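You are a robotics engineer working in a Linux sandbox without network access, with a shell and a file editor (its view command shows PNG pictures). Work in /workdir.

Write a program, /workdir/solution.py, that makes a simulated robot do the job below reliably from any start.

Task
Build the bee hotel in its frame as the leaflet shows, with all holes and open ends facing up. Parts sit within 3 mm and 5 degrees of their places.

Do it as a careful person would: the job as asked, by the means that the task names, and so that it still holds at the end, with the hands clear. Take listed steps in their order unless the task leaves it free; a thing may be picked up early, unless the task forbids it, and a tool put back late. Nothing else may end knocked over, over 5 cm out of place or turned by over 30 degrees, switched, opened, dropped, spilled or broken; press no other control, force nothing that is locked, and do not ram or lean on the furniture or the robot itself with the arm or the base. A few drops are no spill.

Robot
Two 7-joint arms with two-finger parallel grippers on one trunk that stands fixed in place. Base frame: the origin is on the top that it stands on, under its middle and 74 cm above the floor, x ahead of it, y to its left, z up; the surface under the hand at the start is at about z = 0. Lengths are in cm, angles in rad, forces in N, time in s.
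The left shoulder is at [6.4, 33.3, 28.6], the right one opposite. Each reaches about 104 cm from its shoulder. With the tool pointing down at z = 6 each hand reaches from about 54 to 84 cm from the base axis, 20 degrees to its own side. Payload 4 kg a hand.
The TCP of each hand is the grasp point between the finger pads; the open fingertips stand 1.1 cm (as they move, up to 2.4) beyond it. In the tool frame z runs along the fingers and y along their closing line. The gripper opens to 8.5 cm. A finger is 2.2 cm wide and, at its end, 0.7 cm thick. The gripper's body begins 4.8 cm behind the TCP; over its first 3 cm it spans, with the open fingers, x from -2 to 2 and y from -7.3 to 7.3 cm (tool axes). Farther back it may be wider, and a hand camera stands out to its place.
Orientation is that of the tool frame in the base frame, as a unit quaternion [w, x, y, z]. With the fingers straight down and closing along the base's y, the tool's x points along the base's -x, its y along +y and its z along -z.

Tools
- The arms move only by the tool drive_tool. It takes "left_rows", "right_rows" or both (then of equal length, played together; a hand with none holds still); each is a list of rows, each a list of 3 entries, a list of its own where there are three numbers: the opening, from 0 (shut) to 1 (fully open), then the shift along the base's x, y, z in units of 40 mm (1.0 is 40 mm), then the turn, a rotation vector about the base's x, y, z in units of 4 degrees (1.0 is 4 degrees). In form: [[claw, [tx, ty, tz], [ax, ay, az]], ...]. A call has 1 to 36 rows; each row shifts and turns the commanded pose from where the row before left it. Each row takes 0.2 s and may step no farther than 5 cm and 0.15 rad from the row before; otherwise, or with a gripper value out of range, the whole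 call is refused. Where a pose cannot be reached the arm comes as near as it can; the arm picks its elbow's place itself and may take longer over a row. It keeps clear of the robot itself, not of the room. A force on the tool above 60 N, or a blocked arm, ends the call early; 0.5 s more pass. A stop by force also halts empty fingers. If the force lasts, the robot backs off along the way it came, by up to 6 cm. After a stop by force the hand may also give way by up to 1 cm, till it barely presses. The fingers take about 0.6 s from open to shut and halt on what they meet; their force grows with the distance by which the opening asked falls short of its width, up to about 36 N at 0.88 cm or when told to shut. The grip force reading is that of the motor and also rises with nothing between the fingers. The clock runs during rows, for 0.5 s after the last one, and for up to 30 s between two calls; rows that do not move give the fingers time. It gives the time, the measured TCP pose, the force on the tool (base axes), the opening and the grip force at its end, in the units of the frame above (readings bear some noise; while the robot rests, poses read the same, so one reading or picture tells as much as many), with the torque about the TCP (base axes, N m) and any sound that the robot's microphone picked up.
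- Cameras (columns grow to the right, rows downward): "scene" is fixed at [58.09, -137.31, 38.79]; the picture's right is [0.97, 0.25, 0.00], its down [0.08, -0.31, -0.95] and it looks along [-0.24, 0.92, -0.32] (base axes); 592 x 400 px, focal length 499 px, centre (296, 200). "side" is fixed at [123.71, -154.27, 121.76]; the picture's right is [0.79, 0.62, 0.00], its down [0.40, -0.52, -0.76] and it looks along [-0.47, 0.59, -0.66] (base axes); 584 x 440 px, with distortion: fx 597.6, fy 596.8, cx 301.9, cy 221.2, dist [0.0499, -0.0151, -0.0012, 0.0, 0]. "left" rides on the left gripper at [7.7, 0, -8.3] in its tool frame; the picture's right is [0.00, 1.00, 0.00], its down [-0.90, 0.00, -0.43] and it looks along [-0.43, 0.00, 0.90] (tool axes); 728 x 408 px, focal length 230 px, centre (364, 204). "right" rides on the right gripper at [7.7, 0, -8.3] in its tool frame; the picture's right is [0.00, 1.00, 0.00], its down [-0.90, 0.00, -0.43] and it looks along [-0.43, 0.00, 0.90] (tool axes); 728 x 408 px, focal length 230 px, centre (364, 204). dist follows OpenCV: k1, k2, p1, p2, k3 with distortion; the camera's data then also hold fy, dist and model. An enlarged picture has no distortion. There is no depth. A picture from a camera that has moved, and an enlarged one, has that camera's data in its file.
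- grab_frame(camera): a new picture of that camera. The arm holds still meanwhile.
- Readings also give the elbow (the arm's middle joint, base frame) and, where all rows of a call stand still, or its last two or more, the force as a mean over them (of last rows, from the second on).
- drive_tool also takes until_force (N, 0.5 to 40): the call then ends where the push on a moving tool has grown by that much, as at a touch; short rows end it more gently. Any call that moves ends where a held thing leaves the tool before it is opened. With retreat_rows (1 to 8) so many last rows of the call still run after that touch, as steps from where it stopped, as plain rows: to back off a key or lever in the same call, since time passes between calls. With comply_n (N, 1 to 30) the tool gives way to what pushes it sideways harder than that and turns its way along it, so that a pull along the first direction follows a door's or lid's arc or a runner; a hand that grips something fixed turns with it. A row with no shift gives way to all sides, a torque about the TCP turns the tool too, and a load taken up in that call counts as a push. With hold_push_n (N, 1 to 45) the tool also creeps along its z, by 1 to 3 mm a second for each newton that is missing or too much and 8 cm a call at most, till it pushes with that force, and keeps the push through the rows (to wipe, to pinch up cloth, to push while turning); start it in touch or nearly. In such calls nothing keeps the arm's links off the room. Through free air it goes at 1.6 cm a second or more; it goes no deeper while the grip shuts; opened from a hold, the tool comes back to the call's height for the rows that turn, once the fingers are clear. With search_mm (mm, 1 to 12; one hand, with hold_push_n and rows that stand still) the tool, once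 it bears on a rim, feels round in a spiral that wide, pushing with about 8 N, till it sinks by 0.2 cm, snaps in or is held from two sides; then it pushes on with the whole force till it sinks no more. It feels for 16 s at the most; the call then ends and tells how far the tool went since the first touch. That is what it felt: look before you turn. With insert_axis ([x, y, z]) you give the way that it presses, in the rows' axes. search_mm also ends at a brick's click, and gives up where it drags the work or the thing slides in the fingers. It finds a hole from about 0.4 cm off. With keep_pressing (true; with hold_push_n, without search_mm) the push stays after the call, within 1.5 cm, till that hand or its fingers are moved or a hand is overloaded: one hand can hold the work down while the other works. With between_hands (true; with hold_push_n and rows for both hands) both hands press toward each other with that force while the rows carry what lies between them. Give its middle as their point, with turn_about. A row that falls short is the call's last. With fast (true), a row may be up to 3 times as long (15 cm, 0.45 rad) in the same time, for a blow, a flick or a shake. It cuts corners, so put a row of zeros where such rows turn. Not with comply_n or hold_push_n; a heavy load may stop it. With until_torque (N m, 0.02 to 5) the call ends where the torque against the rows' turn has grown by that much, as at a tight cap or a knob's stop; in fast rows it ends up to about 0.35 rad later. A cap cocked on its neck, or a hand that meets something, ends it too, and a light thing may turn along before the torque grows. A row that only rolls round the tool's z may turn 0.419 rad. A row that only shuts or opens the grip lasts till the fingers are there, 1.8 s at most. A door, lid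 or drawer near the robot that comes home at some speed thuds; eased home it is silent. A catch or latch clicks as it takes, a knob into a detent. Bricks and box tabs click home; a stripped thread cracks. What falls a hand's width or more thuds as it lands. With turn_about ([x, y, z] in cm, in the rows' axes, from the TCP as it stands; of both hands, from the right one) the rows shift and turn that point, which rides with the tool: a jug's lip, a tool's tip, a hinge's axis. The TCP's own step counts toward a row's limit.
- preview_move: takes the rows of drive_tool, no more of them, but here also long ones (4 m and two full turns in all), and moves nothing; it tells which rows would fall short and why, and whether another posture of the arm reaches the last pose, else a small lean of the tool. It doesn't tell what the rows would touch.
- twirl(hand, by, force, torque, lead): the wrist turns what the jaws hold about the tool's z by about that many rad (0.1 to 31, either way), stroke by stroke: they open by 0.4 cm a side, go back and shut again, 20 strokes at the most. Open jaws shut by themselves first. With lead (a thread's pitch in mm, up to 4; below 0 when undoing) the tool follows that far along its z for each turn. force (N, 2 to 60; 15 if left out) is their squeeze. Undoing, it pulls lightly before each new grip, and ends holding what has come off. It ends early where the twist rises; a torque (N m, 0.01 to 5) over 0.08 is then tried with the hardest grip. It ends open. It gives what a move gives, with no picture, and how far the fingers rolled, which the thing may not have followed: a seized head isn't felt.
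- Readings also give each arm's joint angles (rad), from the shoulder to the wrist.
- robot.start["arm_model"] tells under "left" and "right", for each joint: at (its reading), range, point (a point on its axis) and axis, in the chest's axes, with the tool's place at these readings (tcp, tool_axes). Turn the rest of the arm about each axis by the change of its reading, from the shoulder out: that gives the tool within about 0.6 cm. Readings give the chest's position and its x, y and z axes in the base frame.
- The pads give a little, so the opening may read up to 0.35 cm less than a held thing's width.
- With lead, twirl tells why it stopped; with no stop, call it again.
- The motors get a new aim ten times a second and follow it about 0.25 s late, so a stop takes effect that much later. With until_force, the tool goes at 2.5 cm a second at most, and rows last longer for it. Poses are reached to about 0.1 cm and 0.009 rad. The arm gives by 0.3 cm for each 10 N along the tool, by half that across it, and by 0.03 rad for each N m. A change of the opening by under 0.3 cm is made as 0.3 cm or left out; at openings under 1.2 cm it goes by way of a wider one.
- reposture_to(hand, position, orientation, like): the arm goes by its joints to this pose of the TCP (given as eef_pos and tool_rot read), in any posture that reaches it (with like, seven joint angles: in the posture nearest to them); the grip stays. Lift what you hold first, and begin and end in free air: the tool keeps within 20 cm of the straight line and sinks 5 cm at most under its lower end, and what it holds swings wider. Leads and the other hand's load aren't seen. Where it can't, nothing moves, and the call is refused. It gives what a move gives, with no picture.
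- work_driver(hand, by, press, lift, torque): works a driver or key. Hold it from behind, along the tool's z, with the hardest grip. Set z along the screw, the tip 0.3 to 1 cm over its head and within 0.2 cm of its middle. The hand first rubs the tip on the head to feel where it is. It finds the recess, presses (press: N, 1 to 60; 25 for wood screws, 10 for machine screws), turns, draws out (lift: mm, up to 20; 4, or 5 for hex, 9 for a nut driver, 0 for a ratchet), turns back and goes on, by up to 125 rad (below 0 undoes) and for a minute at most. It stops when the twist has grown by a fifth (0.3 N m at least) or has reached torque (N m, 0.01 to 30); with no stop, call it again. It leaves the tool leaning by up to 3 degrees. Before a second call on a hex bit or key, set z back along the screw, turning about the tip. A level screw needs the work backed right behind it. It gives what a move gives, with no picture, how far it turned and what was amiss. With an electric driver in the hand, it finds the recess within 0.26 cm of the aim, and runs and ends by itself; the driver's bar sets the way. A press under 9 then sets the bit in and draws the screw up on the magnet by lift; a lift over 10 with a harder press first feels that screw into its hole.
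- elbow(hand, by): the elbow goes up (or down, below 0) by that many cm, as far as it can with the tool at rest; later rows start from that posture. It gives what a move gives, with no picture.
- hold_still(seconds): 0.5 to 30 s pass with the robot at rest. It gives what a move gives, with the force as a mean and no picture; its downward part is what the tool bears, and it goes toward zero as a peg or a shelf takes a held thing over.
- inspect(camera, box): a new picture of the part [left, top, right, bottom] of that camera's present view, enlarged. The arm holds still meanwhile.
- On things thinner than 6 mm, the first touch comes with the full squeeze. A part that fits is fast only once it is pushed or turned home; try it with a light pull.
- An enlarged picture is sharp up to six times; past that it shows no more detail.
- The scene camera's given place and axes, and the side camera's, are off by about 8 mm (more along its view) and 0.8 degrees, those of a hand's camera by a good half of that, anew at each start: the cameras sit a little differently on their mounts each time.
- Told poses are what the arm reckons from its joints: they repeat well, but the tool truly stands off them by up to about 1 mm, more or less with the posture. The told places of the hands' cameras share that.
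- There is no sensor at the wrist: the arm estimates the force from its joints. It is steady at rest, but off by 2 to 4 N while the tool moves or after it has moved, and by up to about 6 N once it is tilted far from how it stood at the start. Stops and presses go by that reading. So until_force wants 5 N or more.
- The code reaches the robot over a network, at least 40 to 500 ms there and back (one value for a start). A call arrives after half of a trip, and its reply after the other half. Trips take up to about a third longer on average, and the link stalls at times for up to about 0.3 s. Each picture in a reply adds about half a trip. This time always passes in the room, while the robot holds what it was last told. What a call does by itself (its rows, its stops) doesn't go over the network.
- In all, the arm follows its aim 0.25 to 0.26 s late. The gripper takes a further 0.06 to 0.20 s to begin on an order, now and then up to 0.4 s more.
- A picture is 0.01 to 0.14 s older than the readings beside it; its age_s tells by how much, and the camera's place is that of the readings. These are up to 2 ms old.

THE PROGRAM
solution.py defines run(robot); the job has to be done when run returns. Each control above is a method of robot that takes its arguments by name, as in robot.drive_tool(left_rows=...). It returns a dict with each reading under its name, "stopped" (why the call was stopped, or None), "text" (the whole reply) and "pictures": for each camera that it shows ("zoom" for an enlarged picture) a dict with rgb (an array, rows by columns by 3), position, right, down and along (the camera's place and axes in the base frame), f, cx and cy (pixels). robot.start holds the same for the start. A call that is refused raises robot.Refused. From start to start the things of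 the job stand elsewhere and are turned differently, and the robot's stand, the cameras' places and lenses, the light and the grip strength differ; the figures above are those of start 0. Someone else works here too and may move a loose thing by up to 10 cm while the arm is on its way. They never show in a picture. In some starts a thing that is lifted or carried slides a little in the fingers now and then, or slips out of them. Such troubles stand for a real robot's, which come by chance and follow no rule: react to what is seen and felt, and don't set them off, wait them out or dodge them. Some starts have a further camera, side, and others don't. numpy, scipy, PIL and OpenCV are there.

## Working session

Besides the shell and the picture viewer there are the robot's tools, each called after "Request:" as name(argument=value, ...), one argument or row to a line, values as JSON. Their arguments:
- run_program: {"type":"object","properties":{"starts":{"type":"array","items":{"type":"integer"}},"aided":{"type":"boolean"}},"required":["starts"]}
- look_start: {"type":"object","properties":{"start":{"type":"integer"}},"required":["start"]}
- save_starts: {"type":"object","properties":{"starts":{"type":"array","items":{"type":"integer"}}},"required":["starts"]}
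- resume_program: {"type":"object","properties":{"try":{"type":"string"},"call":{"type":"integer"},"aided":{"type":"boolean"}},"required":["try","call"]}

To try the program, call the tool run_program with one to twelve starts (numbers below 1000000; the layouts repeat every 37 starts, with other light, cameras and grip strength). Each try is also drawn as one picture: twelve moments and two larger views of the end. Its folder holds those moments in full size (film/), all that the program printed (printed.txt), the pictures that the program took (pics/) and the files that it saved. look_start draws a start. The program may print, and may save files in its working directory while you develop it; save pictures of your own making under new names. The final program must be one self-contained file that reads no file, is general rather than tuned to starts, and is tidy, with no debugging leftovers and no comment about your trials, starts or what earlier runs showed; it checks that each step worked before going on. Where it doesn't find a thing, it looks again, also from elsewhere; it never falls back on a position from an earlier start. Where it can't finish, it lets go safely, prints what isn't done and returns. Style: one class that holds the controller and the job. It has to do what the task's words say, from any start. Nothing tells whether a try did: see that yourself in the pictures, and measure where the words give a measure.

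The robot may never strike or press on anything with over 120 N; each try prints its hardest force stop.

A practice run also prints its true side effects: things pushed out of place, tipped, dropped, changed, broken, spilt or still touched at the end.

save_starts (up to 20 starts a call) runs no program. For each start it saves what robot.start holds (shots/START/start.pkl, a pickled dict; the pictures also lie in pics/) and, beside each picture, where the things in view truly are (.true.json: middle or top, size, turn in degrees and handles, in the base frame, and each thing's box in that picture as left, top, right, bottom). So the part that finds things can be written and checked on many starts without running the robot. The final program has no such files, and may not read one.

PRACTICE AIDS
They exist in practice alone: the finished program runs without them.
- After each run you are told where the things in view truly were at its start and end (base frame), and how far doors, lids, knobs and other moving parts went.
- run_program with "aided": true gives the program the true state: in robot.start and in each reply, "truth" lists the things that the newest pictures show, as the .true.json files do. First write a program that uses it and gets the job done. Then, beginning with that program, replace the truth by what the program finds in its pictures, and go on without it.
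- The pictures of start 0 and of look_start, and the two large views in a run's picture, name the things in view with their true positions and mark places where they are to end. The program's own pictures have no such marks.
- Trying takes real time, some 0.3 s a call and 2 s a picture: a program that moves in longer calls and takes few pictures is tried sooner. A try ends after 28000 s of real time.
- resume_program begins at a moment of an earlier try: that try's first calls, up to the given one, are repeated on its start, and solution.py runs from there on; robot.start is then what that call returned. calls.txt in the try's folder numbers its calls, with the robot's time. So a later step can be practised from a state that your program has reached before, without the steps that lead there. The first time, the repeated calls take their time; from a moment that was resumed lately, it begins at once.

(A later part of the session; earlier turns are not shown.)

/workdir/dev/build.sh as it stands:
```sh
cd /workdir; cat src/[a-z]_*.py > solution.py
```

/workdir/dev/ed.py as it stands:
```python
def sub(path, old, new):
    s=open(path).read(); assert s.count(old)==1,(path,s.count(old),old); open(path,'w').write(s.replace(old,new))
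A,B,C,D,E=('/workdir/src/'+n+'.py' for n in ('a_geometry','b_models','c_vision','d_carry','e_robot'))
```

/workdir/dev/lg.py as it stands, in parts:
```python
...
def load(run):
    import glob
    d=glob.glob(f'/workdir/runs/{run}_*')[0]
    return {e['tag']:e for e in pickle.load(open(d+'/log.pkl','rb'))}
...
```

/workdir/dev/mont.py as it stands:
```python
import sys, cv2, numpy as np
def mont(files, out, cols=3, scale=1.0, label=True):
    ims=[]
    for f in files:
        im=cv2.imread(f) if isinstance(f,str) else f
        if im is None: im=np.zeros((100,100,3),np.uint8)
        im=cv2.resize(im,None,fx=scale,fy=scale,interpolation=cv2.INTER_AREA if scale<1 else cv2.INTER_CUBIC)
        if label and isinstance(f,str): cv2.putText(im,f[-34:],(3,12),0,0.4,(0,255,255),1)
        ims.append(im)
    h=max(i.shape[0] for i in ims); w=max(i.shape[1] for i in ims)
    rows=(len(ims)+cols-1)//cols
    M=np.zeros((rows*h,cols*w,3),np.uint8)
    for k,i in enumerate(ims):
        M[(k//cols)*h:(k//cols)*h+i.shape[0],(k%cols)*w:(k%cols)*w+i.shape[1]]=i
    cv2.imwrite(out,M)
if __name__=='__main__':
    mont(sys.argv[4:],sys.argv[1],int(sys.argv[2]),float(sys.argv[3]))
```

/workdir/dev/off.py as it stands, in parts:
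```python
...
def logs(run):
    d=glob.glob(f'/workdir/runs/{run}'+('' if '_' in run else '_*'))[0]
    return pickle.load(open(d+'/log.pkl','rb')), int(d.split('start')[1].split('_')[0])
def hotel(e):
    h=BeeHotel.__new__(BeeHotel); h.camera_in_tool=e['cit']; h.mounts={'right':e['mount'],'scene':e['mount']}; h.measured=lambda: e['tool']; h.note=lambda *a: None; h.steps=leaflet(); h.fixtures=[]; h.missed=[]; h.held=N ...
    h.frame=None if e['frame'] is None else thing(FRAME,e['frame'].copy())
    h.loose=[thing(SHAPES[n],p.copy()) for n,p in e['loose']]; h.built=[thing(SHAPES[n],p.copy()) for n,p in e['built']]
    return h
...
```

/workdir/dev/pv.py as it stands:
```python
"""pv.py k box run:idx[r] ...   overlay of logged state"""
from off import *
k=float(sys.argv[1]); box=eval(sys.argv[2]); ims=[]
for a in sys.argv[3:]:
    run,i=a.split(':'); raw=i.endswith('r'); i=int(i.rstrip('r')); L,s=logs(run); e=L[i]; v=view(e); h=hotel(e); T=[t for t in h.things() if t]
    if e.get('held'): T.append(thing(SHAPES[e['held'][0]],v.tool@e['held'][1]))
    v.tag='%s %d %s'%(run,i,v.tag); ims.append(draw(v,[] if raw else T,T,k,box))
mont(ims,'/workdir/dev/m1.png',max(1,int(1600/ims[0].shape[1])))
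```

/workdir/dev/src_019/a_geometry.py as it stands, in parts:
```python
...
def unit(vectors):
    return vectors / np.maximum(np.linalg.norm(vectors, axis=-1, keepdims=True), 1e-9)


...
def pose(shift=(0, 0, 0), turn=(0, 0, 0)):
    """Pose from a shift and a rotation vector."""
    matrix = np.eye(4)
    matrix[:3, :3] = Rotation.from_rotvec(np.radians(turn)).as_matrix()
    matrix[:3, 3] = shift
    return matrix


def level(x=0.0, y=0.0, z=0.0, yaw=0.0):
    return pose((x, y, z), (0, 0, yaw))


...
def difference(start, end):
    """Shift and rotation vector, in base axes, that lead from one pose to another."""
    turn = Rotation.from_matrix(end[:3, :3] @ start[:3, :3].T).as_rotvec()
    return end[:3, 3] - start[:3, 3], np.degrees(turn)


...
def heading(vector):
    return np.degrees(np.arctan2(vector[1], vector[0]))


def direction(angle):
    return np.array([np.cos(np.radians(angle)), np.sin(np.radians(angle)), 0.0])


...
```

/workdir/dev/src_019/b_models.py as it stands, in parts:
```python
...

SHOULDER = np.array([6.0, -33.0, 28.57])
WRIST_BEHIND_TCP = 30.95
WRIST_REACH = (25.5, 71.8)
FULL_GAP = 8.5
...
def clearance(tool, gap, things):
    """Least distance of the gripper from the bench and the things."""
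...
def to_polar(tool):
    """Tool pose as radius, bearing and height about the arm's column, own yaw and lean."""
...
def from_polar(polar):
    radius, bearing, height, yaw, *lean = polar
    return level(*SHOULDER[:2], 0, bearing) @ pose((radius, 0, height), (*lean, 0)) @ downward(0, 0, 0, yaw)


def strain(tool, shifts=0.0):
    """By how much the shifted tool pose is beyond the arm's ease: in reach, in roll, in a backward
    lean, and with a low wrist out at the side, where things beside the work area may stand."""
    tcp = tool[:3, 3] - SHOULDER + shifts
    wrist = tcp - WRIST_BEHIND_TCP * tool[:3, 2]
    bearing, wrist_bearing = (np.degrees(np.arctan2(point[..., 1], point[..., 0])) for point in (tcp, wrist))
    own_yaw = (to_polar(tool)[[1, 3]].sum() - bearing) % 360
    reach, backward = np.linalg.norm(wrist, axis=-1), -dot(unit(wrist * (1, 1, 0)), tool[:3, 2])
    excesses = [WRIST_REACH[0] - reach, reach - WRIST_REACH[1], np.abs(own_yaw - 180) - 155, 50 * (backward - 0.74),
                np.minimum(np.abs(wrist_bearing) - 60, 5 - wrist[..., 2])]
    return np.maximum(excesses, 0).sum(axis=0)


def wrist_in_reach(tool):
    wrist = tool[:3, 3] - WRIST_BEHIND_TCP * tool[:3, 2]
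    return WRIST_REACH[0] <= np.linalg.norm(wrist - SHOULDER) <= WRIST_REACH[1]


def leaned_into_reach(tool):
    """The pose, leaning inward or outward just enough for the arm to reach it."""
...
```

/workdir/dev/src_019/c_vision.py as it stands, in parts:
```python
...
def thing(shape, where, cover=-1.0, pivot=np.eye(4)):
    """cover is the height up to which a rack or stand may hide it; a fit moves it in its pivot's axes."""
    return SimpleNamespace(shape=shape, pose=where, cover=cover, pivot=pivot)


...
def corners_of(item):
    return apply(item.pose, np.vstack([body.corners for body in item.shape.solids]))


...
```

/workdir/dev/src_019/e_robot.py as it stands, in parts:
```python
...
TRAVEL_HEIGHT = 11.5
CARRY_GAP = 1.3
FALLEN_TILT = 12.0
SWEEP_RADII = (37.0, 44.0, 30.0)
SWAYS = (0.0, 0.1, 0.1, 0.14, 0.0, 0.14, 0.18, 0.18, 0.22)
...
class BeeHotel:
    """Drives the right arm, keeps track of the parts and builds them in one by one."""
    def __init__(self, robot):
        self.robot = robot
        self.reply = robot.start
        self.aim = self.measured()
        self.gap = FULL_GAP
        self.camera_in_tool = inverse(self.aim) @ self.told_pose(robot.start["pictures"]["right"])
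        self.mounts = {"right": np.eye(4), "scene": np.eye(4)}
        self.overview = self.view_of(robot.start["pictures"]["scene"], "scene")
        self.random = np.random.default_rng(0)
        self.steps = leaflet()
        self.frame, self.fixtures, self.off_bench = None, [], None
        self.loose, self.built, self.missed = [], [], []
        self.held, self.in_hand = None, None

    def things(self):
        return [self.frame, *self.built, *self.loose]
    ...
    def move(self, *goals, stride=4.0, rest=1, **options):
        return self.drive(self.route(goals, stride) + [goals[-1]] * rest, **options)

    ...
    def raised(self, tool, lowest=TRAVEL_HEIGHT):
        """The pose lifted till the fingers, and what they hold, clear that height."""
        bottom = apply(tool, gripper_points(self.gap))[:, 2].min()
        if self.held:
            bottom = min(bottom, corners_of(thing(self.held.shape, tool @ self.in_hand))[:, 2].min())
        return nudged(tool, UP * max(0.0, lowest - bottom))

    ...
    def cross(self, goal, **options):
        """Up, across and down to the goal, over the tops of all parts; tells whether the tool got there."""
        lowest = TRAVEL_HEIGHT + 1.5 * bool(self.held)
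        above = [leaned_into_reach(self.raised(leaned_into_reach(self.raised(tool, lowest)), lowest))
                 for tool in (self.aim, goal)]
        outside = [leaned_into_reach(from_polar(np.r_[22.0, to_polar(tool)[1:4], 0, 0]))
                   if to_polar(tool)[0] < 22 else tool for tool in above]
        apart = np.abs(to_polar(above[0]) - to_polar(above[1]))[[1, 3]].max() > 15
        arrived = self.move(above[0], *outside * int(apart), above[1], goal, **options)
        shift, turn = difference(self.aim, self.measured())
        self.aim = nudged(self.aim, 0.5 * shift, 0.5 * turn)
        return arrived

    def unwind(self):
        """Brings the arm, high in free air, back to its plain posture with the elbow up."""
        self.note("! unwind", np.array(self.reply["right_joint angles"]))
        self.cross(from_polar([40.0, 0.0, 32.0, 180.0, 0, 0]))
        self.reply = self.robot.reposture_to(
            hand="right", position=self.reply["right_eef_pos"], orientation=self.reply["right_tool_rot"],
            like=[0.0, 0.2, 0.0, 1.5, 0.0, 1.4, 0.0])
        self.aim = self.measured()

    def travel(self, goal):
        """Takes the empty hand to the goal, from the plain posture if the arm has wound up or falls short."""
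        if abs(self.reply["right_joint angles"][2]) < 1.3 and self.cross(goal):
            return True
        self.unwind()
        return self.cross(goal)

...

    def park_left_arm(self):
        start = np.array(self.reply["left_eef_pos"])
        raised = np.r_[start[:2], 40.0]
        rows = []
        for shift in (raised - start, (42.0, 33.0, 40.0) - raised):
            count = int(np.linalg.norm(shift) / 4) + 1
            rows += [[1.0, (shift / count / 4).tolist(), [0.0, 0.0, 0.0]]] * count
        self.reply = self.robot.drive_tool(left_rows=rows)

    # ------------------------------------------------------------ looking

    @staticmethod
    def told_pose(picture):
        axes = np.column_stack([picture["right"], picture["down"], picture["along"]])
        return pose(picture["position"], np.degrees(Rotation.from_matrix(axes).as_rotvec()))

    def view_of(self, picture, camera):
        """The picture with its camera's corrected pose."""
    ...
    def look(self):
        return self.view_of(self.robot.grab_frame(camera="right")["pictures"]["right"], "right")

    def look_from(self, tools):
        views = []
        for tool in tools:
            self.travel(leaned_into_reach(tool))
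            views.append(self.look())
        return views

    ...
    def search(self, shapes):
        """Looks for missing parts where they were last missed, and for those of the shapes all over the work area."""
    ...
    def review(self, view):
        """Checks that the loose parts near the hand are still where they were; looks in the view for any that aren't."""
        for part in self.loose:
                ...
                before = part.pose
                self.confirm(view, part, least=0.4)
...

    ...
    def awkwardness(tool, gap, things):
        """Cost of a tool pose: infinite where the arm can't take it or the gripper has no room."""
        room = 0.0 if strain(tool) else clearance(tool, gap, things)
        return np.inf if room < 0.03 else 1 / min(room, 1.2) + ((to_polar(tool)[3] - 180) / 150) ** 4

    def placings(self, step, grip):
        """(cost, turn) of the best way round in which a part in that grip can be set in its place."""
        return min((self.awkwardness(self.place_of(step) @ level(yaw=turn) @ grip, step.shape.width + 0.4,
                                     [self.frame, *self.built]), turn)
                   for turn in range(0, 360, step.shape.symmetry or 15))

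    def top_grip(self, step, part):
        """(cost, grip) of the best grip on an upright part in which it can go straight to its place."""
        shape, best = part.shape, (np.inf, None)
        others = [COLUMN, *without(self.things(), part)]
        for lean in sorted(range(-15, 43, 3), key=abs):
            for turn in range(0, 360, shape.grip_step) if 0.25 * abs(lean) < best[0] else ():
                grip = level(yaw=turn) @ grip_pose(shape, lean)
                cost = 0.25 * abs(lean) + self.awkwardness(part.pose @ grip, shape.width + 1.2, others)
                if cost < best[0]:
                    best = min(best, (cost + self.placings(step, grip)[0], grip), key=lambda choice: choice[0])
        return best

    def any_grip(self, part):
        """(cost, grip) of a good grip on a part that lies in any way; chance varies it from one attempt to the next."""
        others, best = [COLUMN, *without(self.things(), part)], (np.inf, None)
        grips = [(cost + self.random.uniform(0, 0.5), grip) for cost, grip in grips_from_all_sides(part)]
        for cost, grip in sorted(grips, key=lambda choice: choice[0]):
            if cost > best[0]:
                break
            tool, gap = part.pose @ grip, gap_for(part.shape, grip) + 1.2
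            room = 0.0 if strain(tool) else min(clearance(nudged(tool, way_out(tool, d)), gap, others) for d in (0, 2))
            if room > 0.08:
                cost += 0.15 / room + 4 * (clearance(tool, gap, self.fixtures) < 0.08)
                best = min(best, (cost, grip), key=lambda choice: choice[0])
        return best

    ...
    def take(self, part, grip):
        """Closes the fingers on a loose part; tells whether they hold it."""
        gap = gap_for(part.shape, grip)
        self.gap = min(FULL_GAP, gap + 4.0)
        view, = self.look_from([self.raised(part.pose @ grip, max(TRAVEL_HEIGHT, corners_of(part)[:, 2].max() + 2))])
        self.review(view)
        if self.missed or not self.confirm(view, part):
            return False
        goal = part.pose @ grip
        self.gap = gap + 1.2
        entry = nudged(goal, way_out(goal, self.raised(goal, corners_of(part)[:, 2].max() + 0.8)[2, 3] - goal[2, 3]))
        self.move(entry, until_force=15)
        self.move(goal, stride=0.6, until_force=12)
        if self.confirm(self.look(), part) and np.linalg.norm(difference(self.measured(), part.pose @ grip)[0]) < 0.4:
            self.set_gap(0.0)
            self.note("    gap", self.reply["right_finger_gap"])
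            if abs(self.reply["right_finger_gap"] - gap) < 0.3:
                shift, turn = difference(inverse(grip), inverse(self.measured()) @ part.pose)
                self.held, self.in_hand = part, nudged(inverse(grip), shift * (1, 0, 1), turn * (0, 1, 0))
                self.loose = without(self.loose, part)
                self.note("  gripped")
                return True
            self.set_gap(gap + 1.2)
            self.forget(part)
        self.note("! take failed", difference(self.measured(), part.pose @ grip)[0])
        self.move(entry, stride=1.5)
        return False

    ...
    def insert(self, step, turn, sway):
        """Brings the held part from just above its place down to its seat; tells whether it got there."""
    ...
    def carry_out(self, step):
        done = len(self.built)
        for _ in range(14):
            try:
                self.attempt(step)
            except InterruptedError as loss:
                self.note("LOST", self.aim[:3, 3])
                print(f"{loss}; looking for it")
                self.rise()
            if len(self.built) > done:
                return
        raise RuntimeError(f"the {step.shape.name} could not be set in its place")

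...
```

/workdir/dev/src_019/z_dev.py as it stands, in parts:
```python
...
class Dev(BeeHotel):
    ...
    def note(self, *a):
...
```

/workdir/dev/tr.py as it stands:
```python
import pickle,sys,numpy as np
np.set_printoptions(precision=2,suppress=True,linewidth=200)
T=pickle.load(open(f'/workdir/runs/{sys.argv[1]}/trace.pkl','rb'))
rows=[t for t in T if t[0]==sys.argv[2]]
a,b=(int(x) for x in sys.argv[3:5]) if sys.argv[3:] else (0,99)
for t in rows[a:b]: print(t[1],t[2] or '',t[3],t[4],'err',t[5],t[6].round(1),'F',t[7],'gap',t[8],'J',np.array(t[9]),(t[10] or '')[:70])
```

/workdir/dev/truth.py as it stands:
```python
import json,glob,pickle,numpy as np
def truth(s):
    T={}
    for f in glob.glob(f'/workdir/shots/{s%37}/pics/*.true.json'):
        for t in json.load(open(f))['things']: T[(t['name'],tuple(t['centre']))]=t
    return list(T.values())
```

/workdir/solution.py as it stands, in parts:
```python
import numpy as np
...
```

Request:
resume_program(
  try="019_start43",
  call=251,
)

```text
start 43: the program ran to its end; ended at 506 s after 5 calls; force stops 0; side effects: wj bees hatch is still touched; picture: runs/020_start43/film.png
truly, at the start (base frame, cm): grooved shelf board middle [36.5, -84.0, 3.6], turned 90.0 degrees; plain shelf board middle [31.5, -84.0, 3.6], turned 90.0 degrees; divider board middle [41.5, -88.7, 3.6], turned 90.0 degrees; drilled block middle [17.6, -33.2, 3.7], turned 79.0 degrees; roof board middle [26.5, -84.0, 5.0], turned 90.0 degrees; divider board middle [41.5, -79.3, 3.6], turned 90.0 degrees; drilled block middle [34.6, -6.6, 3.7], turned -67.0 degrees; roof board middle [21.5, -84.0, 5.0], turned 90.0 degrees; lacewing block middle [11.7, -21.1, 3.7], turned -120.0 degrees; cane plate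 middle [51.5, -77.6, 1.7], turned 99.0 degrees; thick bamboo cane middle [15.4, -42.4, 4.5], turned -160.0 degrees; thin bamboo cane middle [24.0, -34.5, 4.5], turned 90.0 degrees; thin bamboo cane middle [30.0, -28.7, 4.5], turned 90.0 degrees; thick bamboo cane middle [34.0, -33.9, 4.5], turned -135.0 degrees; thick bamboo cane middle [40.0, -25.8, 4.5], turned -64.0 degrees; thin bamboo cane middle [24.0, -22.9, 4.5], turned 90.0 degrees
truly, at the end (base frame, cm): grooved shelf board middle [41.4, -54.0, 4.2], turned 90.0 degrees; plain shelf board middle [32.8, -54.0, 4.2], turned 90.0 degrees; divider board middle [44.5, -56.9, 4.2], turned 180.0 degrees; drilled block middle [44.4, -48.1, 4.9], turned 90.0 degrees; roof board middle [26.5, -84.0, 5.0], turned 90.0 degrees; divider board middle [44.4, -51.1, 4.2], turned -180.0 degrees; drilled block middle [44.3, -59.9, 4.9], turned 91.0 degrees; roof board middle [21.5, -84.0, 5.0], turned 90.0 degrees; lacewing block middle [36.0, -11.0, 5.0], turned 172.0 degrees; cane plate middle [51.5, -77.6, 1.7], turned 99.0 degrees; thick bamboo cane middle [15.4, -42.4, 4.5], turned -160.0 degrees; thin bamboo cane middle [24.0, -34.5, 4.5], turned 90.0 degrees; thin bamboo cane middle [30.0, -28.7, 4.5], turned 90.0 degrees; thick bamboo cane middle [34.0, -33.9, 4.5], turned -135.0 degrees; thick bamboo cane middle [40.0, -25.8, 4.5], turned -64.0 degrees; thin bamboo cane middle [24.0, -22.9, 4.5], turned 90.0 degrees
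 -1.0]
left_ft_torque: [0.05, 0.14, 0.06]
left_finger_gap: 8.52
left_grip_force: 0.2
left_joint angles: [0.717, 1.025, -0.246, 0.066, 0.236, 2.053, 2.405]
left_elbow: [33.39, 9.81, 50.6]
right_eef_pos: [36.57, -11.05, 9.61]
right_tool_rot: [-0.012, 0.981, -0.068, -0.182]
right_force: [0.3, 0.6, -1.4]
right_ft_torque: [-0.17, 0.19, 0.22]
right_finger_gap: 4.83
right_grip_force: 30.0
right_joint angles: [1.11, 0.911, 1.114, 1.792, -0.857, 1.435, 0.194]
right_elbow: [21.78, -3.3, 53.9]
right hand out of reach, approached as far as the arm can: row 6 (row 6: the arm would meet the other arm; short by 1.4 cm and 0.0 rad)
right joints allow a turn about the tool's z of: [0.524, 0.0]
chest position: [0.01, -0.0, 28.59]
chest axes: [[1.0, 0.0, 0.0], [0.0, 1.0, 0.0], [0.0, 0.0, 1.0]]
{'left_elbow': [33.39, 9.81, 50.6], 'right_elbow': [21.78, -3.3, 53.9]}
PREV right hand would fall short: row 1, 2, 3 (row 1: the arm would meet the other arm; short by 1.9 cm and 0.0 rad; no clear posture reaches the last pose from here; it does with the tool turned by [0.244, -0.035, -0.087] rad about the base axes)
DRIVE None t: 503.1
left_eef_pos: [53.52, -9.32, 34.33]
left_tool_rot: [0.0, -0.001, 1.0, 0.0]
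left_force: [0.9, 0.6, -1.0]
left_ft_torque: [0.05, 0.14, 0.06]
left_finger_gap: 8.52
left_grip_force: 0.0
left_joint angles: [0.717, 1.025, -0.246, 0.066, 0.236, 2.053, 2.405]
left_elbow: [33.39, 9.81, 50.6]
right_eef_pos: [36.58, -11.04, 9.82]
right_tool_rot: [-0.013, 0.981, -0.069, -0.182]
right_force: [0.4, 0.0, -2.4]
right_ft_torque: [-0.05, 0.2, 0.11]
right_finger_gap: 4.83
right_grip_force: 29.8
right_join
ELBOW t: 504.1
left_eef_pos: [53.52, -9.32, 34.33]
left_tool_rot: [0.0, -0.001, 1.0, 0.0]
left_force: [0.9, 0.6, -1.0]
left_ft_torque: [0.05, 0.14, 0.07]
left_finger_gap: 8.52
left_grip_force: 0.1
left_joint angles: [0.717, 1.025, -0.246, 0.066, 0.236, 2.0 [21.7, -3.43, 54.0] [1.11, 0.908, 1.115, 1.791, -0.855, 1.438, 0.192]
ELBOW t: 504.9
left_eef_pos: [53.52, -9.32, 34.33]
left_tool_rot: [0.0, -0.001, 1.0, 0.0]
left_force: [1.0, 0.6, -1.0]
left_ft_torque: [0.04, 0.15, 0.06]
left_finger_gap: 8.52
left_grip_force: 0.0
left_joint angles: [0.717, 1.025, -0.246, 0.066, 0.236, 2.0 [21.7, -3.43, 54.0] [1.11, 0.908, 1.115, 1.791, -0.855, 1.438, 0.192]
DRIVE [36.57, -11.05, 9.8] t: 505.8
left_eef_pos: [53.52, -9.32, 34.33]
left_tool_rot: [0.0, -0.001, 1.0, 0.0]
left_force: [1.0, 0.6, -1.0]
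left_ft_torque: [0.04, 0.14, 0.06]
left_finger_gap: 8.52
left_grip_force: 0.1
left_join
```

```bash
cd /workdir; python - <<'EOF'
import pickle,numpy as np,sys
sys.path.insert(0,'dev')
from truth import truth
for i in range(20):
    s=pickle.load(open(f'shots/{i}/start.pkl','rb'))
    near=[]
    for t in truth(i):
        d=np.array(t['centre'][:2])-(6,-33); r=np.hypot(*d)
        if r<15.5: near.append('%s r%.1f b%d'%(t['name'].split()[0],r,np.degrees(np.arctan2(d[1],d[0]))))
    print(i,s['left_eef_pos'],s['right_eef_pos'],near)
EOF
python - <<'EOF'
import pickle
T=pickle.load(open('/workdir/runs/019_start51/trace.pkl','rb'))
print([t[3] for t in T if t[0]=='step9'][:3])
EOF
grep -n -m3 -E ' 6[0-9][0-9]\.[0-9] s' runs/019_start51/calls.txt
```

```text
0 [45.09, -9.05, 27.38] [36.68, -55.05, 34.93] []
1 [45.57, -6.38, 36.33] [17.37, -66.01, 33.49] ['lacewing r15.4 b33', 'thick r12.7 b-51']
2 [45.64, -5.77, 36.32] [6.81, -80.51, 28.33] ['thin r13.5 b15']
3 [37.29, -5.11, 27.56] [17.02, -66.24, 34.85] ['drilled r10.0 b-19']
4 [45.9, -2.98, 36.28] [38.67, -48.52, 35.78] ['thick r7.8 b0']
5 [45.5, -6.65, 36.3] [39.58, -53.95, 34.98] []
6 [53.87, -7.12, 32.05] [7.03, -80.55, 29.92] ['drilled r11.6 b0', 'lacewing r13.2 b64', 'thick r13.3 b-44']
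7 [45.25, -8.17, 31.65] [20.61, -78.09, 28.52] ['thick r7.8 b34']
8 [36.9, -7.39, 34.47] [17.23, -66.16, 35.29] ['thick r8.1 b-58']
9 [45.97, -1.47, 36.34] [16.63, -66.28, 32.25] ['thick r10.0 b40', 'thin r13.5 b15']
10 [45.99, -0.78, 36.28] [20.61, -78.13, 29.61] ['drilled r13.2 b-45']
11 [45.93, -2.02, 36.3] [20.84, -78.17, 30.14] ['drilled r12.8 b-28', 'lacewing r13.3 b21', 'thick r8.4 b49']
12 [45.85, -3.05, 36.37] [20.96, -78.12, 29.2] ['drilled r14.7 b-17', 'lacewing r12.1 b20']
13 [54.28, -2.09, 28.63] [20.92, -78.17, 26.59] ['thick r12.9 b48']
14 [45.84, -3.24, 36.32] [6.43, -80.17, 30.82] ['thick r8.1 b-31', 'thin r13.1 b-6', 'thick r8.1 b-97']
15 [54.2, -3.86, 29.52] [20.85, -78.17, 29.36] ['thick r13.6 b-39']
16 [45.85, -3.79, 36.12] [20.57, -78.1, 28.13] ['drilled r12.6 b88']
17 [53.58, -9.14, 25.61] [20.82, -78.15, 30.24] ['drilled r11.0 b89', 'thick r13.0 b24']
18 [45.29, -8.32, 31.24] [20.57, -78.12, 29.33] []
19 [45.95, -2.77, 36.28] [20.92, -78.17, 29.31] []
[589.8, 594.5, 600.2]
297:297 600.2 s drive_tool
298:298 600.2 s grab_frame
299:299 601.6 s drive_tool
```

```bash
cd /workdir; cat src/[a-e]_*.py > solution.py; cat >> solution.py <<'EOF'

def run(robot):
    s=robot.start; print([l for l in s['text'].split('\n') if 'reach' in l or 'left_eef' in l or 'elbow' in l])
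    for n in (s['pictures'],): print(list(n))
    r=robot.grab_frame(camera='scene'); r=robot.grab_frame(camera='right')
EOF
python - <<'EOF'
import cv2,numpy as np
a=cv2.imread('/workdir/shots/14/pics/000_left.png'); b=cv2.imread('/workdir/shots/14/pics/000_scene.png')
import glob; print(glob.glob('/workdir/shots/14/pics/*.png'))
EOF
```

```text
['/workdir/shots/14/pics/000_scene.png', '/workdir/shots/14/pics/000_left.png', '/workdir/shots/14/pics/000_right.png', '/workdir/shots/14/pics/000_side.png']
```

Request:
resume_program(
  try="019_start51",
  call=297,
)

```text
start 51: the program ran to its end; ended at 600 s after 2 calls; force stops 0; side effects: none; picture: runs/021_start51/film.png
truly, at the start (base frame, cm): grooved shelf board middle [31.5, -84.0, 3.6], turned 90.0 degrees; plain shelf board middle [26.5, -84.0, 3.6], turned 90.0 degrees; divider board middle [36.5, -88.7, 3.6], turned 90.0 degrees; drilled block middle [37.3, -35.3, 3.7], turned 121.0 degrees; roof board middle [21.5, -84.0, 5.0], turned 90.0 degrees; divider board middle [36.5, -79.3, 3.6], turned 90.0 degrees; drilled block middle [36.3, -24.8, 3.7], turned -127.0 degrees; roof board middle [16.5, -84.0, 5.0], turned 90.0 degrees; lacewing block middle [19.3, -7.9, 3.7], turned -112.0 degrees; cane plate middle [44.0, -80.8, 1.7], turned 92.0 degrees; thick bamboo cane middle [12.9, -37.3, 4.5], turned 100.0 degrees; thin bamboo cane middle [19.0, -34.5, 4.5], turned 90.0 degrees; thin bamboo cane middle [25.0, -28.7, 4.5], turned 90.0 degrees; thick bamboo cane middle [4.9, -41.0, 4.5], turned -43.0 degrees; thick bamboo cane middle [48.8, -39.2, 4.5], turned -155.0 degrees; thin bamboo cane middle [19.0, -22.9, 4.5], turned 90.0 degrees
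truly, at the end (base frame, cm): grooved shelf board middle [36.3, -53.9, 4.2], turned 90.0 degrees; plain shelf board middle [27.7, -54.0, 4.2], turned 90.0 degrees; divider board middle [39.3, -56.8, 4.2], turned -180.0 degrees; drilled block middle [39.3, -48.0, 4.9], turned 90.0 degrees; roof board middle [21.5, -84.0, 5.0], turned 90.0 degrees; divider board middle [39.3, -51.0, 4.2], turned 180.0 degrees; drilled block middle [39.4, -59.7, 4.9], turned 90.0 degrees; roof board middle [16.5, -84.0, 5.0], turned 90.0 degrees; lacewing block middle [39.3, -53.8, 4.9], turned 90.0 degrees; cane plate middle [32.0, -53.9, 7.3], turned 90.0 degrees; thick bamboo cane middle [12.9, -37.3, 4.5], turned 100.0 degrees; thin bamboo cane middle [19.0, -34.5, 4.5], turned 90.0 degrees; thin bamboo cane middle [25.0, -28.7, 4.5], turned 90.0 degrees; thick bamboo cane middle [4.9, -41.0, 4.5], turned -43.0 degrees; thick bamboo cane middle [30.2, -56.7, 5.7], turned 145.0 degrees; thin bamboo cane middle [19.0, -22.9, 4.5], turned 90.0 degrees
['left_eef_pos: [42.0, 32.94, 40.05]', 'left_elbow: [10.69, 36.09, 70.31]', 'right_elbow: [9.91, -28.47, 70.29]', "right hand out of reach, approached as far as the arm can: row 18 (row 18: the arm would meet the robot's body; short by 0.7 cm and 0.035 rad)"]
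[]
```

View /workdir/runs/021_start51/film.png

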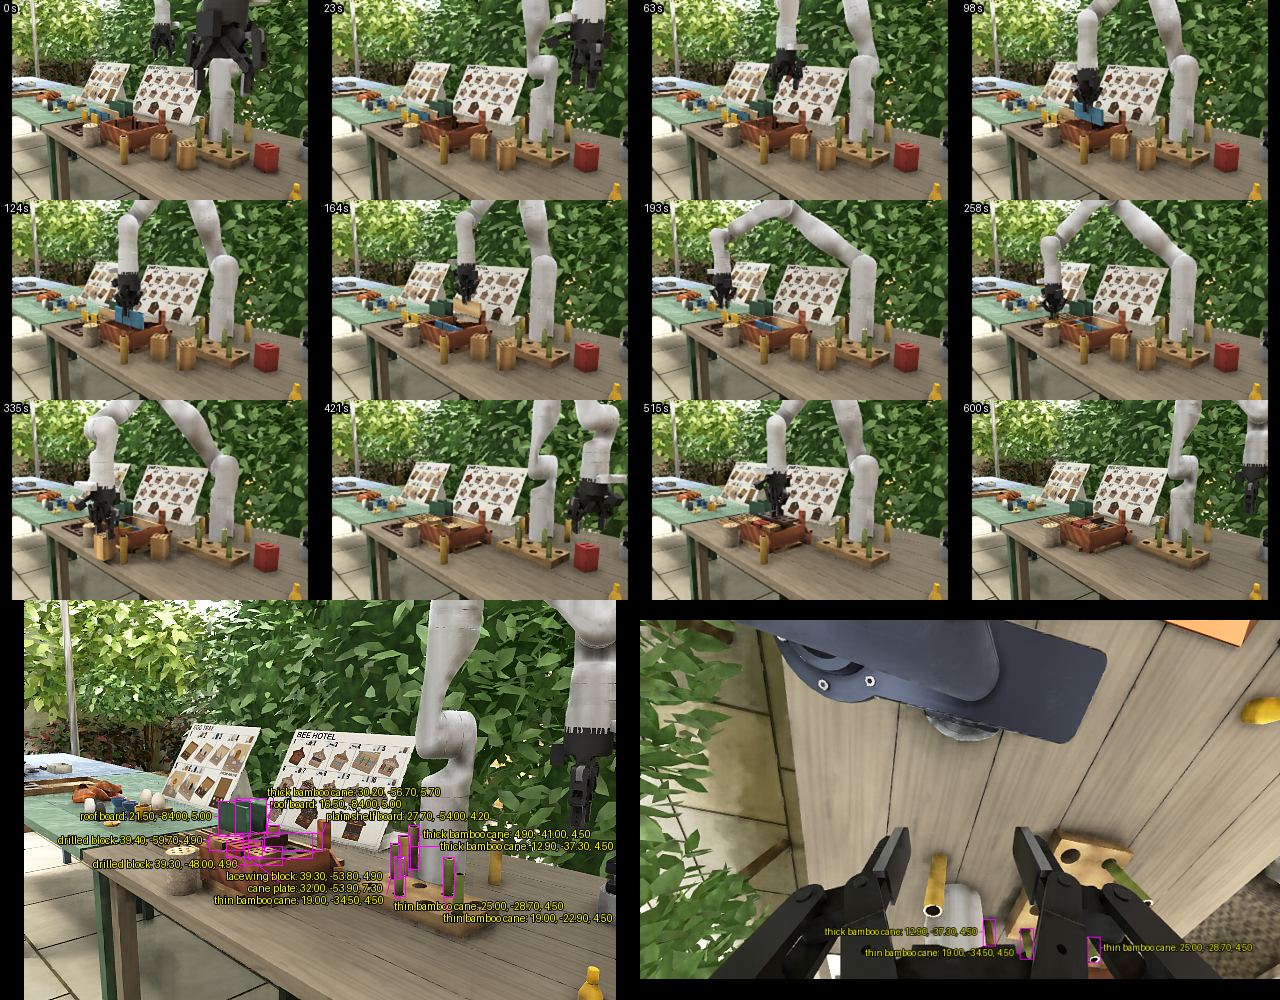

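```bash
cd /workdir; cat src/[a-e]_*.py > solution.py; cat >> solution.py <<'EOF'

import re
def run(robot):
    robot.start['pictures']['right']=robot.grab_frame(camera='right')['pictures']['right']
    robot.start['pictures']['scene']=robot.grab_frame(camera='scene')['pictures']['scene']
    h=BeeHotel(robot); h.note=lambda *a: None
    h.move(from_polar([36,40,16,180,0,0]))
    def probe(path):
        rows=[]; last=h.aim
        for g in path:
            s,t=difference(last,g); rows.append([1.0,(s/4).tolist(),(t/4).tolist()]); last=g
        tx=robot.preview_move(right_rows=rows)['text']
        m=re.search(r'short: row (\d+).*?: (.*?);',tx)
        return (int(m.group(1))-1,m.group(2)[-14:]) if m else (None,'')
    B=np.arange(40,135,3.0)
    for z in (9,25):
        for yaw in (90,180,270):
            out=[]
            for R in (25,29,33,38):
                i,w=probe([from_polar([R,b,z,yaw,0,0]) for b in B]); out.append('%d:%s %s'%(R,B[i] if i is not None else '-',w if 'body' not in w else ''))
            print('z',z,'yaw',yaw,*out)
    for r,z in ((10,9),(13,9),(10,15)):
        out=[]
        for lean in (27,35,42):
            i,w=probe([from_polar([22,40,z,180,0,lean])]+[from_polar([r,b,z,180,0,lean]) for b in B]); out.append('%d:%s %s'%(lean,B[i-1] if i is not None else '-',w if 'body' not in w else ''))
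        print('r',r,'z',z,*out)
    h.move(from_polar([45,45,22,90,0,0]))
    robot.grab_frame(camera='right')
    h.move(from_polar([45,45,22,130,0,0])@pose(turn=(0,35,0)))
    robot.grab_frame(camera='right')
    h.move(from_polar([45,45,22,130,0,0])@pose(turn=(0,-35,0)))
    robot.grab_frame(camera='right')
EOF
```

```text
(no output)
```

Request:
resume_program(
  try="019_start51",
  call=297,
)

```text
start 51: the program ran to its end; ended at 615 s after 42 calls; force stops 0; side effects: none; picture: runs/022_start51/film.png
truly, at the start (base frame, cm): grooved shelf board middle [31.5, -84.0, 3.6], turned 90.0 degrees; plain shelf board middle [26.5, -84.0, 3.6], turned 90.0 degrees; divider board middle [36.5, -88.7, 3.6], turned 90.0 degrees; drilled block middle [37.3, -35.3, 3.7], turned 121.0 degrees; roof board middle [21.5, -84.0, 5.0], turned 90.0 degrees; divider board middle [36.5, -79.3, 3.6], turned 90.0 degrees; drilled block middle [36.3, -24.8, 3.7], turned -127.0 degrees; roof board middle [16.5, -84.0, 5.0], turned 90.0 degrees; lacewing block middle [19.3, -7.9, 3.7], turned -112.0 degrees; cane plate middle [44.0, -80.8, 1.7], turned 92.0 degrees; thick bamboo cane middle [12.9, -37.3, 4.5], turned 100.0 degrees; thin bamboo cane middle [19.0, -34.5, 4.5], turned 90.0 degrees; thin bamboo cane middle [25.0, -28.7, 4.5], turned 90.0 degrees; thick bamboo cane middle [4.9, -41.0, 4.5], turned -43.0 degrees; thick bamboo cane middle [48.8, -39.2, 4.5], turned -155.0 degrees; thin bamboo cane middle [19.0, -22.9, 4.5], turned 90.0 degrees
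truly, at the end (base frame, cm): grooved shelf board middle [36.3, -53.9, 4.2], turned 90.0 degrees; plain shelf board middle [27.7, -54.0, 4.2], turned 90.0 degrees; drilled block middle [39.3, -48.0, 4.9], turned 90.0 degrees; roof board middle [21.5, -84.0, 5.0], turned 90.0 degrees; drilled block middle [39.4, -59.7, 4.9], turned 90.0 degrees; roof board middle [16.5, -84.0, 5.0], turned 90.0 degrees; lacewing block middle [39.3, -53.8, 4.9], turned 90.0 degrees; cane plate middle [32.0, -53.9, 7.3], turned 90.0 degrees; thick bamboo cane middle [12.9, -37.3, 4.5], turned 100.0 degrees; thin bamboo cane middle [19.0, -34.5, 4.5], turned 90.0 degrees; thin bamboo cane middle [25.0, -28.7, 4.5], turned 90.0 degrees; thick bamboo cane middle [4.9, -41.0, 4.5], turned -43.0 degrees; thick bamboo cane middle [30.2, -56.7, 5.7], turned 145.0 degrees; thin bamboo cane middle [19.0, -22.9, 4.5], turned 90.0 degrees; thin bamboo cane middle [25.0, -17.1, 4.5], turned 90.0 degrees; thick bamboo cane middle [1.4, -23.8, 4.5], turned 18.0 degrees
z 9 yaw 90 25:97.0  29:94.0  33:94.0  38:94.0 
z 9 yaw 180 25:100.0  29:91.0  33:88.0  38:100.0 
z 9 yaw 270 25:97.0  29:91.0  33:85.0  38:94.0 
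z 25 yaw 90 25:-  29:103.0  33:100.0  38:103.0 
z 25 yaw 180 25:109.0  29:103.0  33:94.0  38:103.0 
z 25 yaw 270 25:-  29:100.0  33:94.0  38:100.0 
r 10 z 9 27:-  35:-  42:106.0 
r 13 z 9 27:-  35:106.0  42:100.0 
r 10 z 15 27:-  35:-  42:109.0
```

```bash
cd /workdir/dev; sh build.sh; python pv.py 1.0 "(100,0,630,408)" 019_start53:32r 019_start53:34r 019_start53:35r 019_start53:36r 019_start53:37r 019_start53:30r; python tr.py 019_start53 step1 0 9 | cut -c1-150
```

```text
14  134.2 [31.45, -74.08, 13.61] err [-0.05  0.03  0.  ] [ 0.2 -0.1  0.1] F [1.5, -0.8, 1.3] gap 4.99 J [-0.85  0.59  0.26  1.64 -0.18  0.94 -0.39] 
2 {'until_force': 15} 136.7 [31.51, -73.98, 9.82] err [-0.04 -0.01  0.  ] [ 0.2 -0.1  0.1] F [0.3, 1.4, 1.1] gap 2.18 J [-0.86  0.65  0.24  1.68 -0.2 
6 {'until_force': 12} 138.5 [31.54, -73.96, 7.2] err [-0.01  0.01 -0.04] [ 0.2 -0.1  0.1] F [0.0, -0.4, 0.4] gap 2.18 J [-0.88  0.69  0.21  1.7  -0.2 
2  140.0 [31.55, -73.98, 7.23] err [ 0.   -0.01 -0.01] [ 0.2 -0.1  0.1] F [-0.2, -0.4, 0.8] gap 1.01 J [-0.88  0.69  0.21  1.7  -0.2   0.77 -0.38] 
3 {'until_force': 15} 141.8 [31.57, -74.01, 10.43] err [ 0.02 -0.04  0.  ] [ 0.2 -0.1  0.1] F [0.4, -0.1, -2.3] gap 1.01 J [-0.87  0.64  0.23  1.67 -0
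3  148.5 [31.97, -65.95, 14.02] err [-0.02 -0.03  0.09] [ 0.   0.  -0.2] F [-0.3, 1.8, -1.5] gap 0.0 J [-0.73  0.47  0.25  1.85 -0.16  0.84 -0.51] 
12  152.1 [21.29, -60.45, 22.01] err [-0.   -0.01 -0.07] [0.1 0.1 0.1] F [-0.8, -0.3, -0.8] gap 8.5 J [-0.6   0.13  0.52  2.04 -0.07  0.99 -1.31] 
9  154.6 [34.96, -77.72, 22.04] err [ 0.03 -0.01 -0.04] [ 0.  -0.1 -0. ] F [-0.6, -1.4, 0.5] gap 8.5 J [-0.73  0.62  0.48  1.32 -0.29  1.27 -1.25] 
30  161.2 [42.78, -71.44, 22.1] err [0.   0.07 0.02] [-0.2 -0.1 -0.2] F [-0.9, -1.3, 0.5] gap 8.5 J [-0.97  0.61 -0.29  1.31  0.18  1.24  1.34] 
```

View /workdir/dev/m1.png

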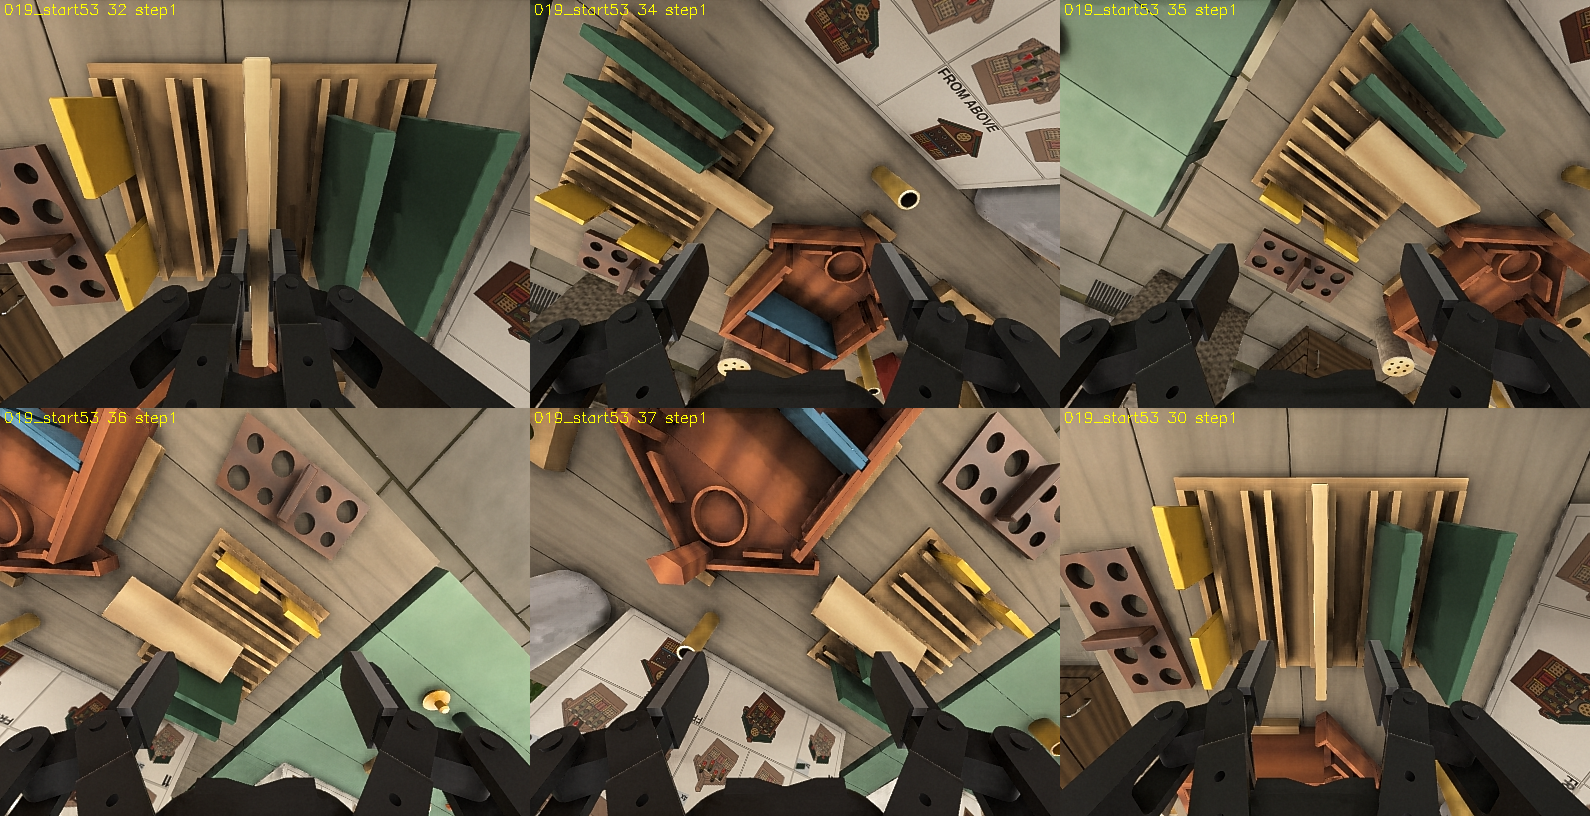

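```bash
cd /workdir/dev; python - <<'EOF'
from ed import *
sub(B,'''SHOULDER = np.array([6.0, -33.0, 28.57])
''','''SHOULDER = np.array([6.0, -33.0, 28.57])
MAST = np.array([-4.0, 0.0, 0.0])
''')
s=open(B).read(); a=s.index('def strain('); b=s.index('def wrist_in_reach')
s=s[:a]+'''def wrist_of(tool):
    return tool[:3, 3] - WRIST_BEHIND_TCP * tool[:3, 2]


def strain(tool, shifts=0.0):
    """By how much the shifted tool pose is beyond the arm's ease: in reach, in roll, in a backward lean,
    near the robot's mast, and with a low wrist out at the side, where things beside the work area may stand."""
    tcp, wrist = (point + shifts - SHOULDER for point in (tool[:3, 3], wrist_of(tool)))
    bearing, wrist_bearing = (np.degrees(np.arctan2(point[..., 1], point[..., 0])) for point in (tcp, wrist))
    tcp_off, wrist_off = (np.linalg.norm((point + SHOULDER - MAST)[..., :2], axis=-1) for point in (tcp, wrist))
    own_yaw = (to_polar(tool)[[1, 3]].sum() - bearing) % 360
    reach, backward = np.linalg.norm(wrist, axis=-1), -dot(unit(wrist * (1, 1, 0)), tool[:3, 2])
    excesses = [WRIST_REACH[0] - reach, reach - WRIST_REACH[1], np.abs(own_yaw - 180) - 155, 50 * (backward - 0.74),
                15 - tcp_off, 10 - wrist_off, np.minimum(np.abs(wrist_bearing) - 60, 2 - wrist[..., 2])]
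    return np.maximum(excesses, 0).sum(axis=0)


'''+s[b:]
open(B,'w').write(s)
sub(B,'''    wrist = tool[:3, 3] - WRIST_BEHIND_TCP * tool[:3, 2]
    return WRIST_REACH[0] <= np.linalg.norm(wrist - SHOULDER) <= WRIST_REACH[1]
''','''    return WRIST_REACH[0] <= np.linalg.norm(wrist_of(tool) - SHOULDER) <= WRIST_REACH[1]
''')
s=open(B).read()+'''

def away_from_column(tool):
    """Poses that lead from one close to the arm's column round to its front, and out to where the hand can turn."""
    radius, bearing, height, yaw, *lean = to_polar(tool)
    front = np.clip(bearing, -55, 65)
    way = [[radius, front, height, yaw, *lean], [22.0, front, height, yaw, 0, 0]]
    return [leaned_into_reach(from_polar(polar)) for polar in way if radius < 22]
'''
open(B,'w').write(s)
sub(E,'''        outside = [leaned_into_reach(from_polar(np.r_[22.0, to_polar(tool)[1:4], 0, 0]))
                   if to_polar(tool)[0] < 22 else tool for tool in above]
        apart = np.abs(to_polar(above[0]) - to_polar(above[1]))[[1, 3]].max() > 15
        arrived = self.move(above[0], *outside * int(apart), above[1], goal, **options)
''','''        detour = away_from_column(above[0]) + away_from_column(above[1])[::-1]
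        apart = np.abs(to_polar(above[0]) - to_polar(above[1]))[[1, 3]].max() > 15
        arrived = self.move(above[0], *detour * int(apart), above[1], goal, **options)
''')
sub(E,'''        self.reply = self.robot.reposture_to(
            hand="right", position=self.reply["right_eef_pos"], orientation=self.reply["right_tool_rot"],
            like=[0.0, 0.2, 0.0, 1.5, 0.0, 1.4, 0.0])
''','''        with suppress(self.robot.Refused):
            self.reply = self.robot.reposture_to(
                hand="right", position=self.reply["right_eef_pos"], orientation=self.reply["right_tool_rot"],
                like=[0.0, 0.2, 0.0, 1.5, 0.0, 1.4, 0.0])
''')
s=open(E).read(); a=s.index('    def park_left_arm'); b=s.index('    # ------------------------------------------------------------ looking')
s=s[:a]+'''    def park_left_arm(self):
        """Takes the left hand up and over to its own side, out of the right arm's way."""
        for goal in ((42.0, self.reply["left_eef_pos"][1] + 5, 38.0), PARKING, PARKING):
            shift = np.subtract(goal, self.reply["left_eef_pos"])
            count = int(np.linalg.norm(shift) / 4) + 1
            self.reply = self.robot.drive_tool(left_rows=[[1.0, (shift / count / 4).tolist(), [0.0] * 3]] * count)
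        if np.linalg.norm(np.subtract(PARKING, self.reply["left_eef_pos"])) > 3:
            self.note("! park", np.array(self.reply["left_eef_pos"]))
            self.reply = self.robot.reposture_to(hand="left", position=list(PARKING), orientation=[0.0, 0.0, 1.0, 0.0])

'''+s[b:]
open(E,'w').write(s)
sub(E,'''CARRY_GAP = 1.3
''','''CARRY_GAP = 1.3
PARKING = (42.0, 33.0, 40.0)
''')
sub(E,'''        """Cost of a tool pose: infinite where the arm can't take it or the gripper has no room."""
        room = 0.0 if strain(tool) else clearance(tool, gap, things)
        return np.inf if room < 0.03 else 1 / min(room, 1.2) + ((to_polar(tool)[3] - 180) / 150) ** 4
''','''        """Cost of a tool pose: infinite where the arm can't take it or the gripper has no room."""
        room = 0.0 if strain(tool) else clearance(tool, gap, things)
        aside = max(0.0, abs(heading(wrist_of(tool) - SHOULDER)) - 60)
        return np.inf if room < 0.03 else 1 / min(room, 1.2) + ((to_polar(tool)[3] - 180) / 150) ** 4 + 0.25 * aside
''')
sub(E,'''                cost = 0.25 * abs(lean) + self.awkwardness(part.pose @ grip, shape.width + 1.2, others)
''','''                cost = 0.25 * abs(lean) + self.awkwardness(part.pose @ grip, shape.width + 1.2, others) + self.whim()
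''')
sub(E,'''        """(cost, grip) of a good grip on a part that lies in any way; chance varies it from one attempt to the next."""
''','''        """(cost, grip) of the best grip on a part that lies in any way."""
''')
sub(E,'''(cost + self.random.uniform(0, 0.5), grip)''','''(cost + self.whim(), grip)''')
sub(E,'''    def placings(self, step, grip):''','''    def whim(self):
        """A chance cost that grows with the attempts at a step, so that a grip that failed isn't tried for ever."""
        return self.random.uniform(0, 0.6 * self.attempts)

    def placings(self, step, grip):''')
sub(E,'''        self.held, self.in_hand = None, None
''','''        self.held, self.in_hand = None, None
        self.attempts = 0
''')
sub(E,'''        for _ in range(14):
            try:''','''        for self.attempts in range(14):
            try:''')
sub(E,'''        view, = self.look_from([self.raised(part.pose @ grip, max(TRAVEL_HEIGHT, corners_of(part)[:, 2].max() + 2))])
        self.review(view)
''','''        above = self.raised(part.pose @ grip, max(TRAVEL_HEIGHT, corners_of(part)[:, 2].max() + 2))
        if not self.travel(leaned_into_reach(above)):
            return False
        view = self.look()
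        self.review(view)
''')
EOF
sed -i 's/h.held=None;/h.held=None; h.attempts=0;/' off.py; sh build.sh
cat > t20.py <<'EOF'
from off import *
L,s=logs('019_start51'); e=[x for x in L if x['tag']=='step9'][0]; h=hotel(e); st=h.steps[9]
for p in h.loose:
    if p.shape is THICK_CANE:
        c,g=h.top_grip(st,p); T=p.pose@g; print(p.pose[:2,3],'%.1f'%c,to_polar(T),'wrist',wrist_of(T),heading(wrist_of(T)-SHOULDER))
h.loose=[]
for shape,st in ((THICK_CANE,h.steps[9]),(DRILLED_BLOCK,h.steps[4])):
  h.built=h.built[:h.steps.index(st)]
  for r in ((8,10,13) if shape is THICK_CANE else (10,12,15)):
    out=[]
    for b in range(-120,130,20):
        res=[]
        for yaw in ((0,) if shape is THICK_CANE else (0,22,45,67)):
            p=thing(shape,level(*(SHOULDER+r*direction(b))[:2],0,yaw)); c,g=h.top_grip(st,p)
            res.append('%d'%heading(wrist_of(p.pose@g)-SHOULDER) if g is not None else 'X' if h.any_grip(p)[1] is None else 'r')
        out.append('%d:'%b+'/'.join(res))
    print(shape.name,r,*out,flush=True)
EOF
timeout 560 python t20.py
```

```text
[ 12.841 -37.247] 12.5 [  8.52  -31.733   8.94  181.733  -0.998  32.985] wrist [ 27.844 -45.909  34.897] -30.581648139288628
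[  4.827 -40.913] 21.2 [  8.462 -97.969   8.94  187.969  -4.575  32.681] wrist [  4.827 -58.237  34.897] -92.66144257473402
[  1.276 -23.722] 20.8 [ 10.798 115.945   8.966 154.055  11.813  24.279] wrist [ 1.276 -9.239 36.543] 101.2451229349906Traceback (most recent call last):
  File "/workdir/dev/t20.py", line 8, in <module>
    h.built=h.built[:h.steps.index(st)]
                     ~~~~~~~~~~~~~^^^^
ValueError: The truth value of an array with more than one element is ambiguous. Use a.any() or a.all()
```

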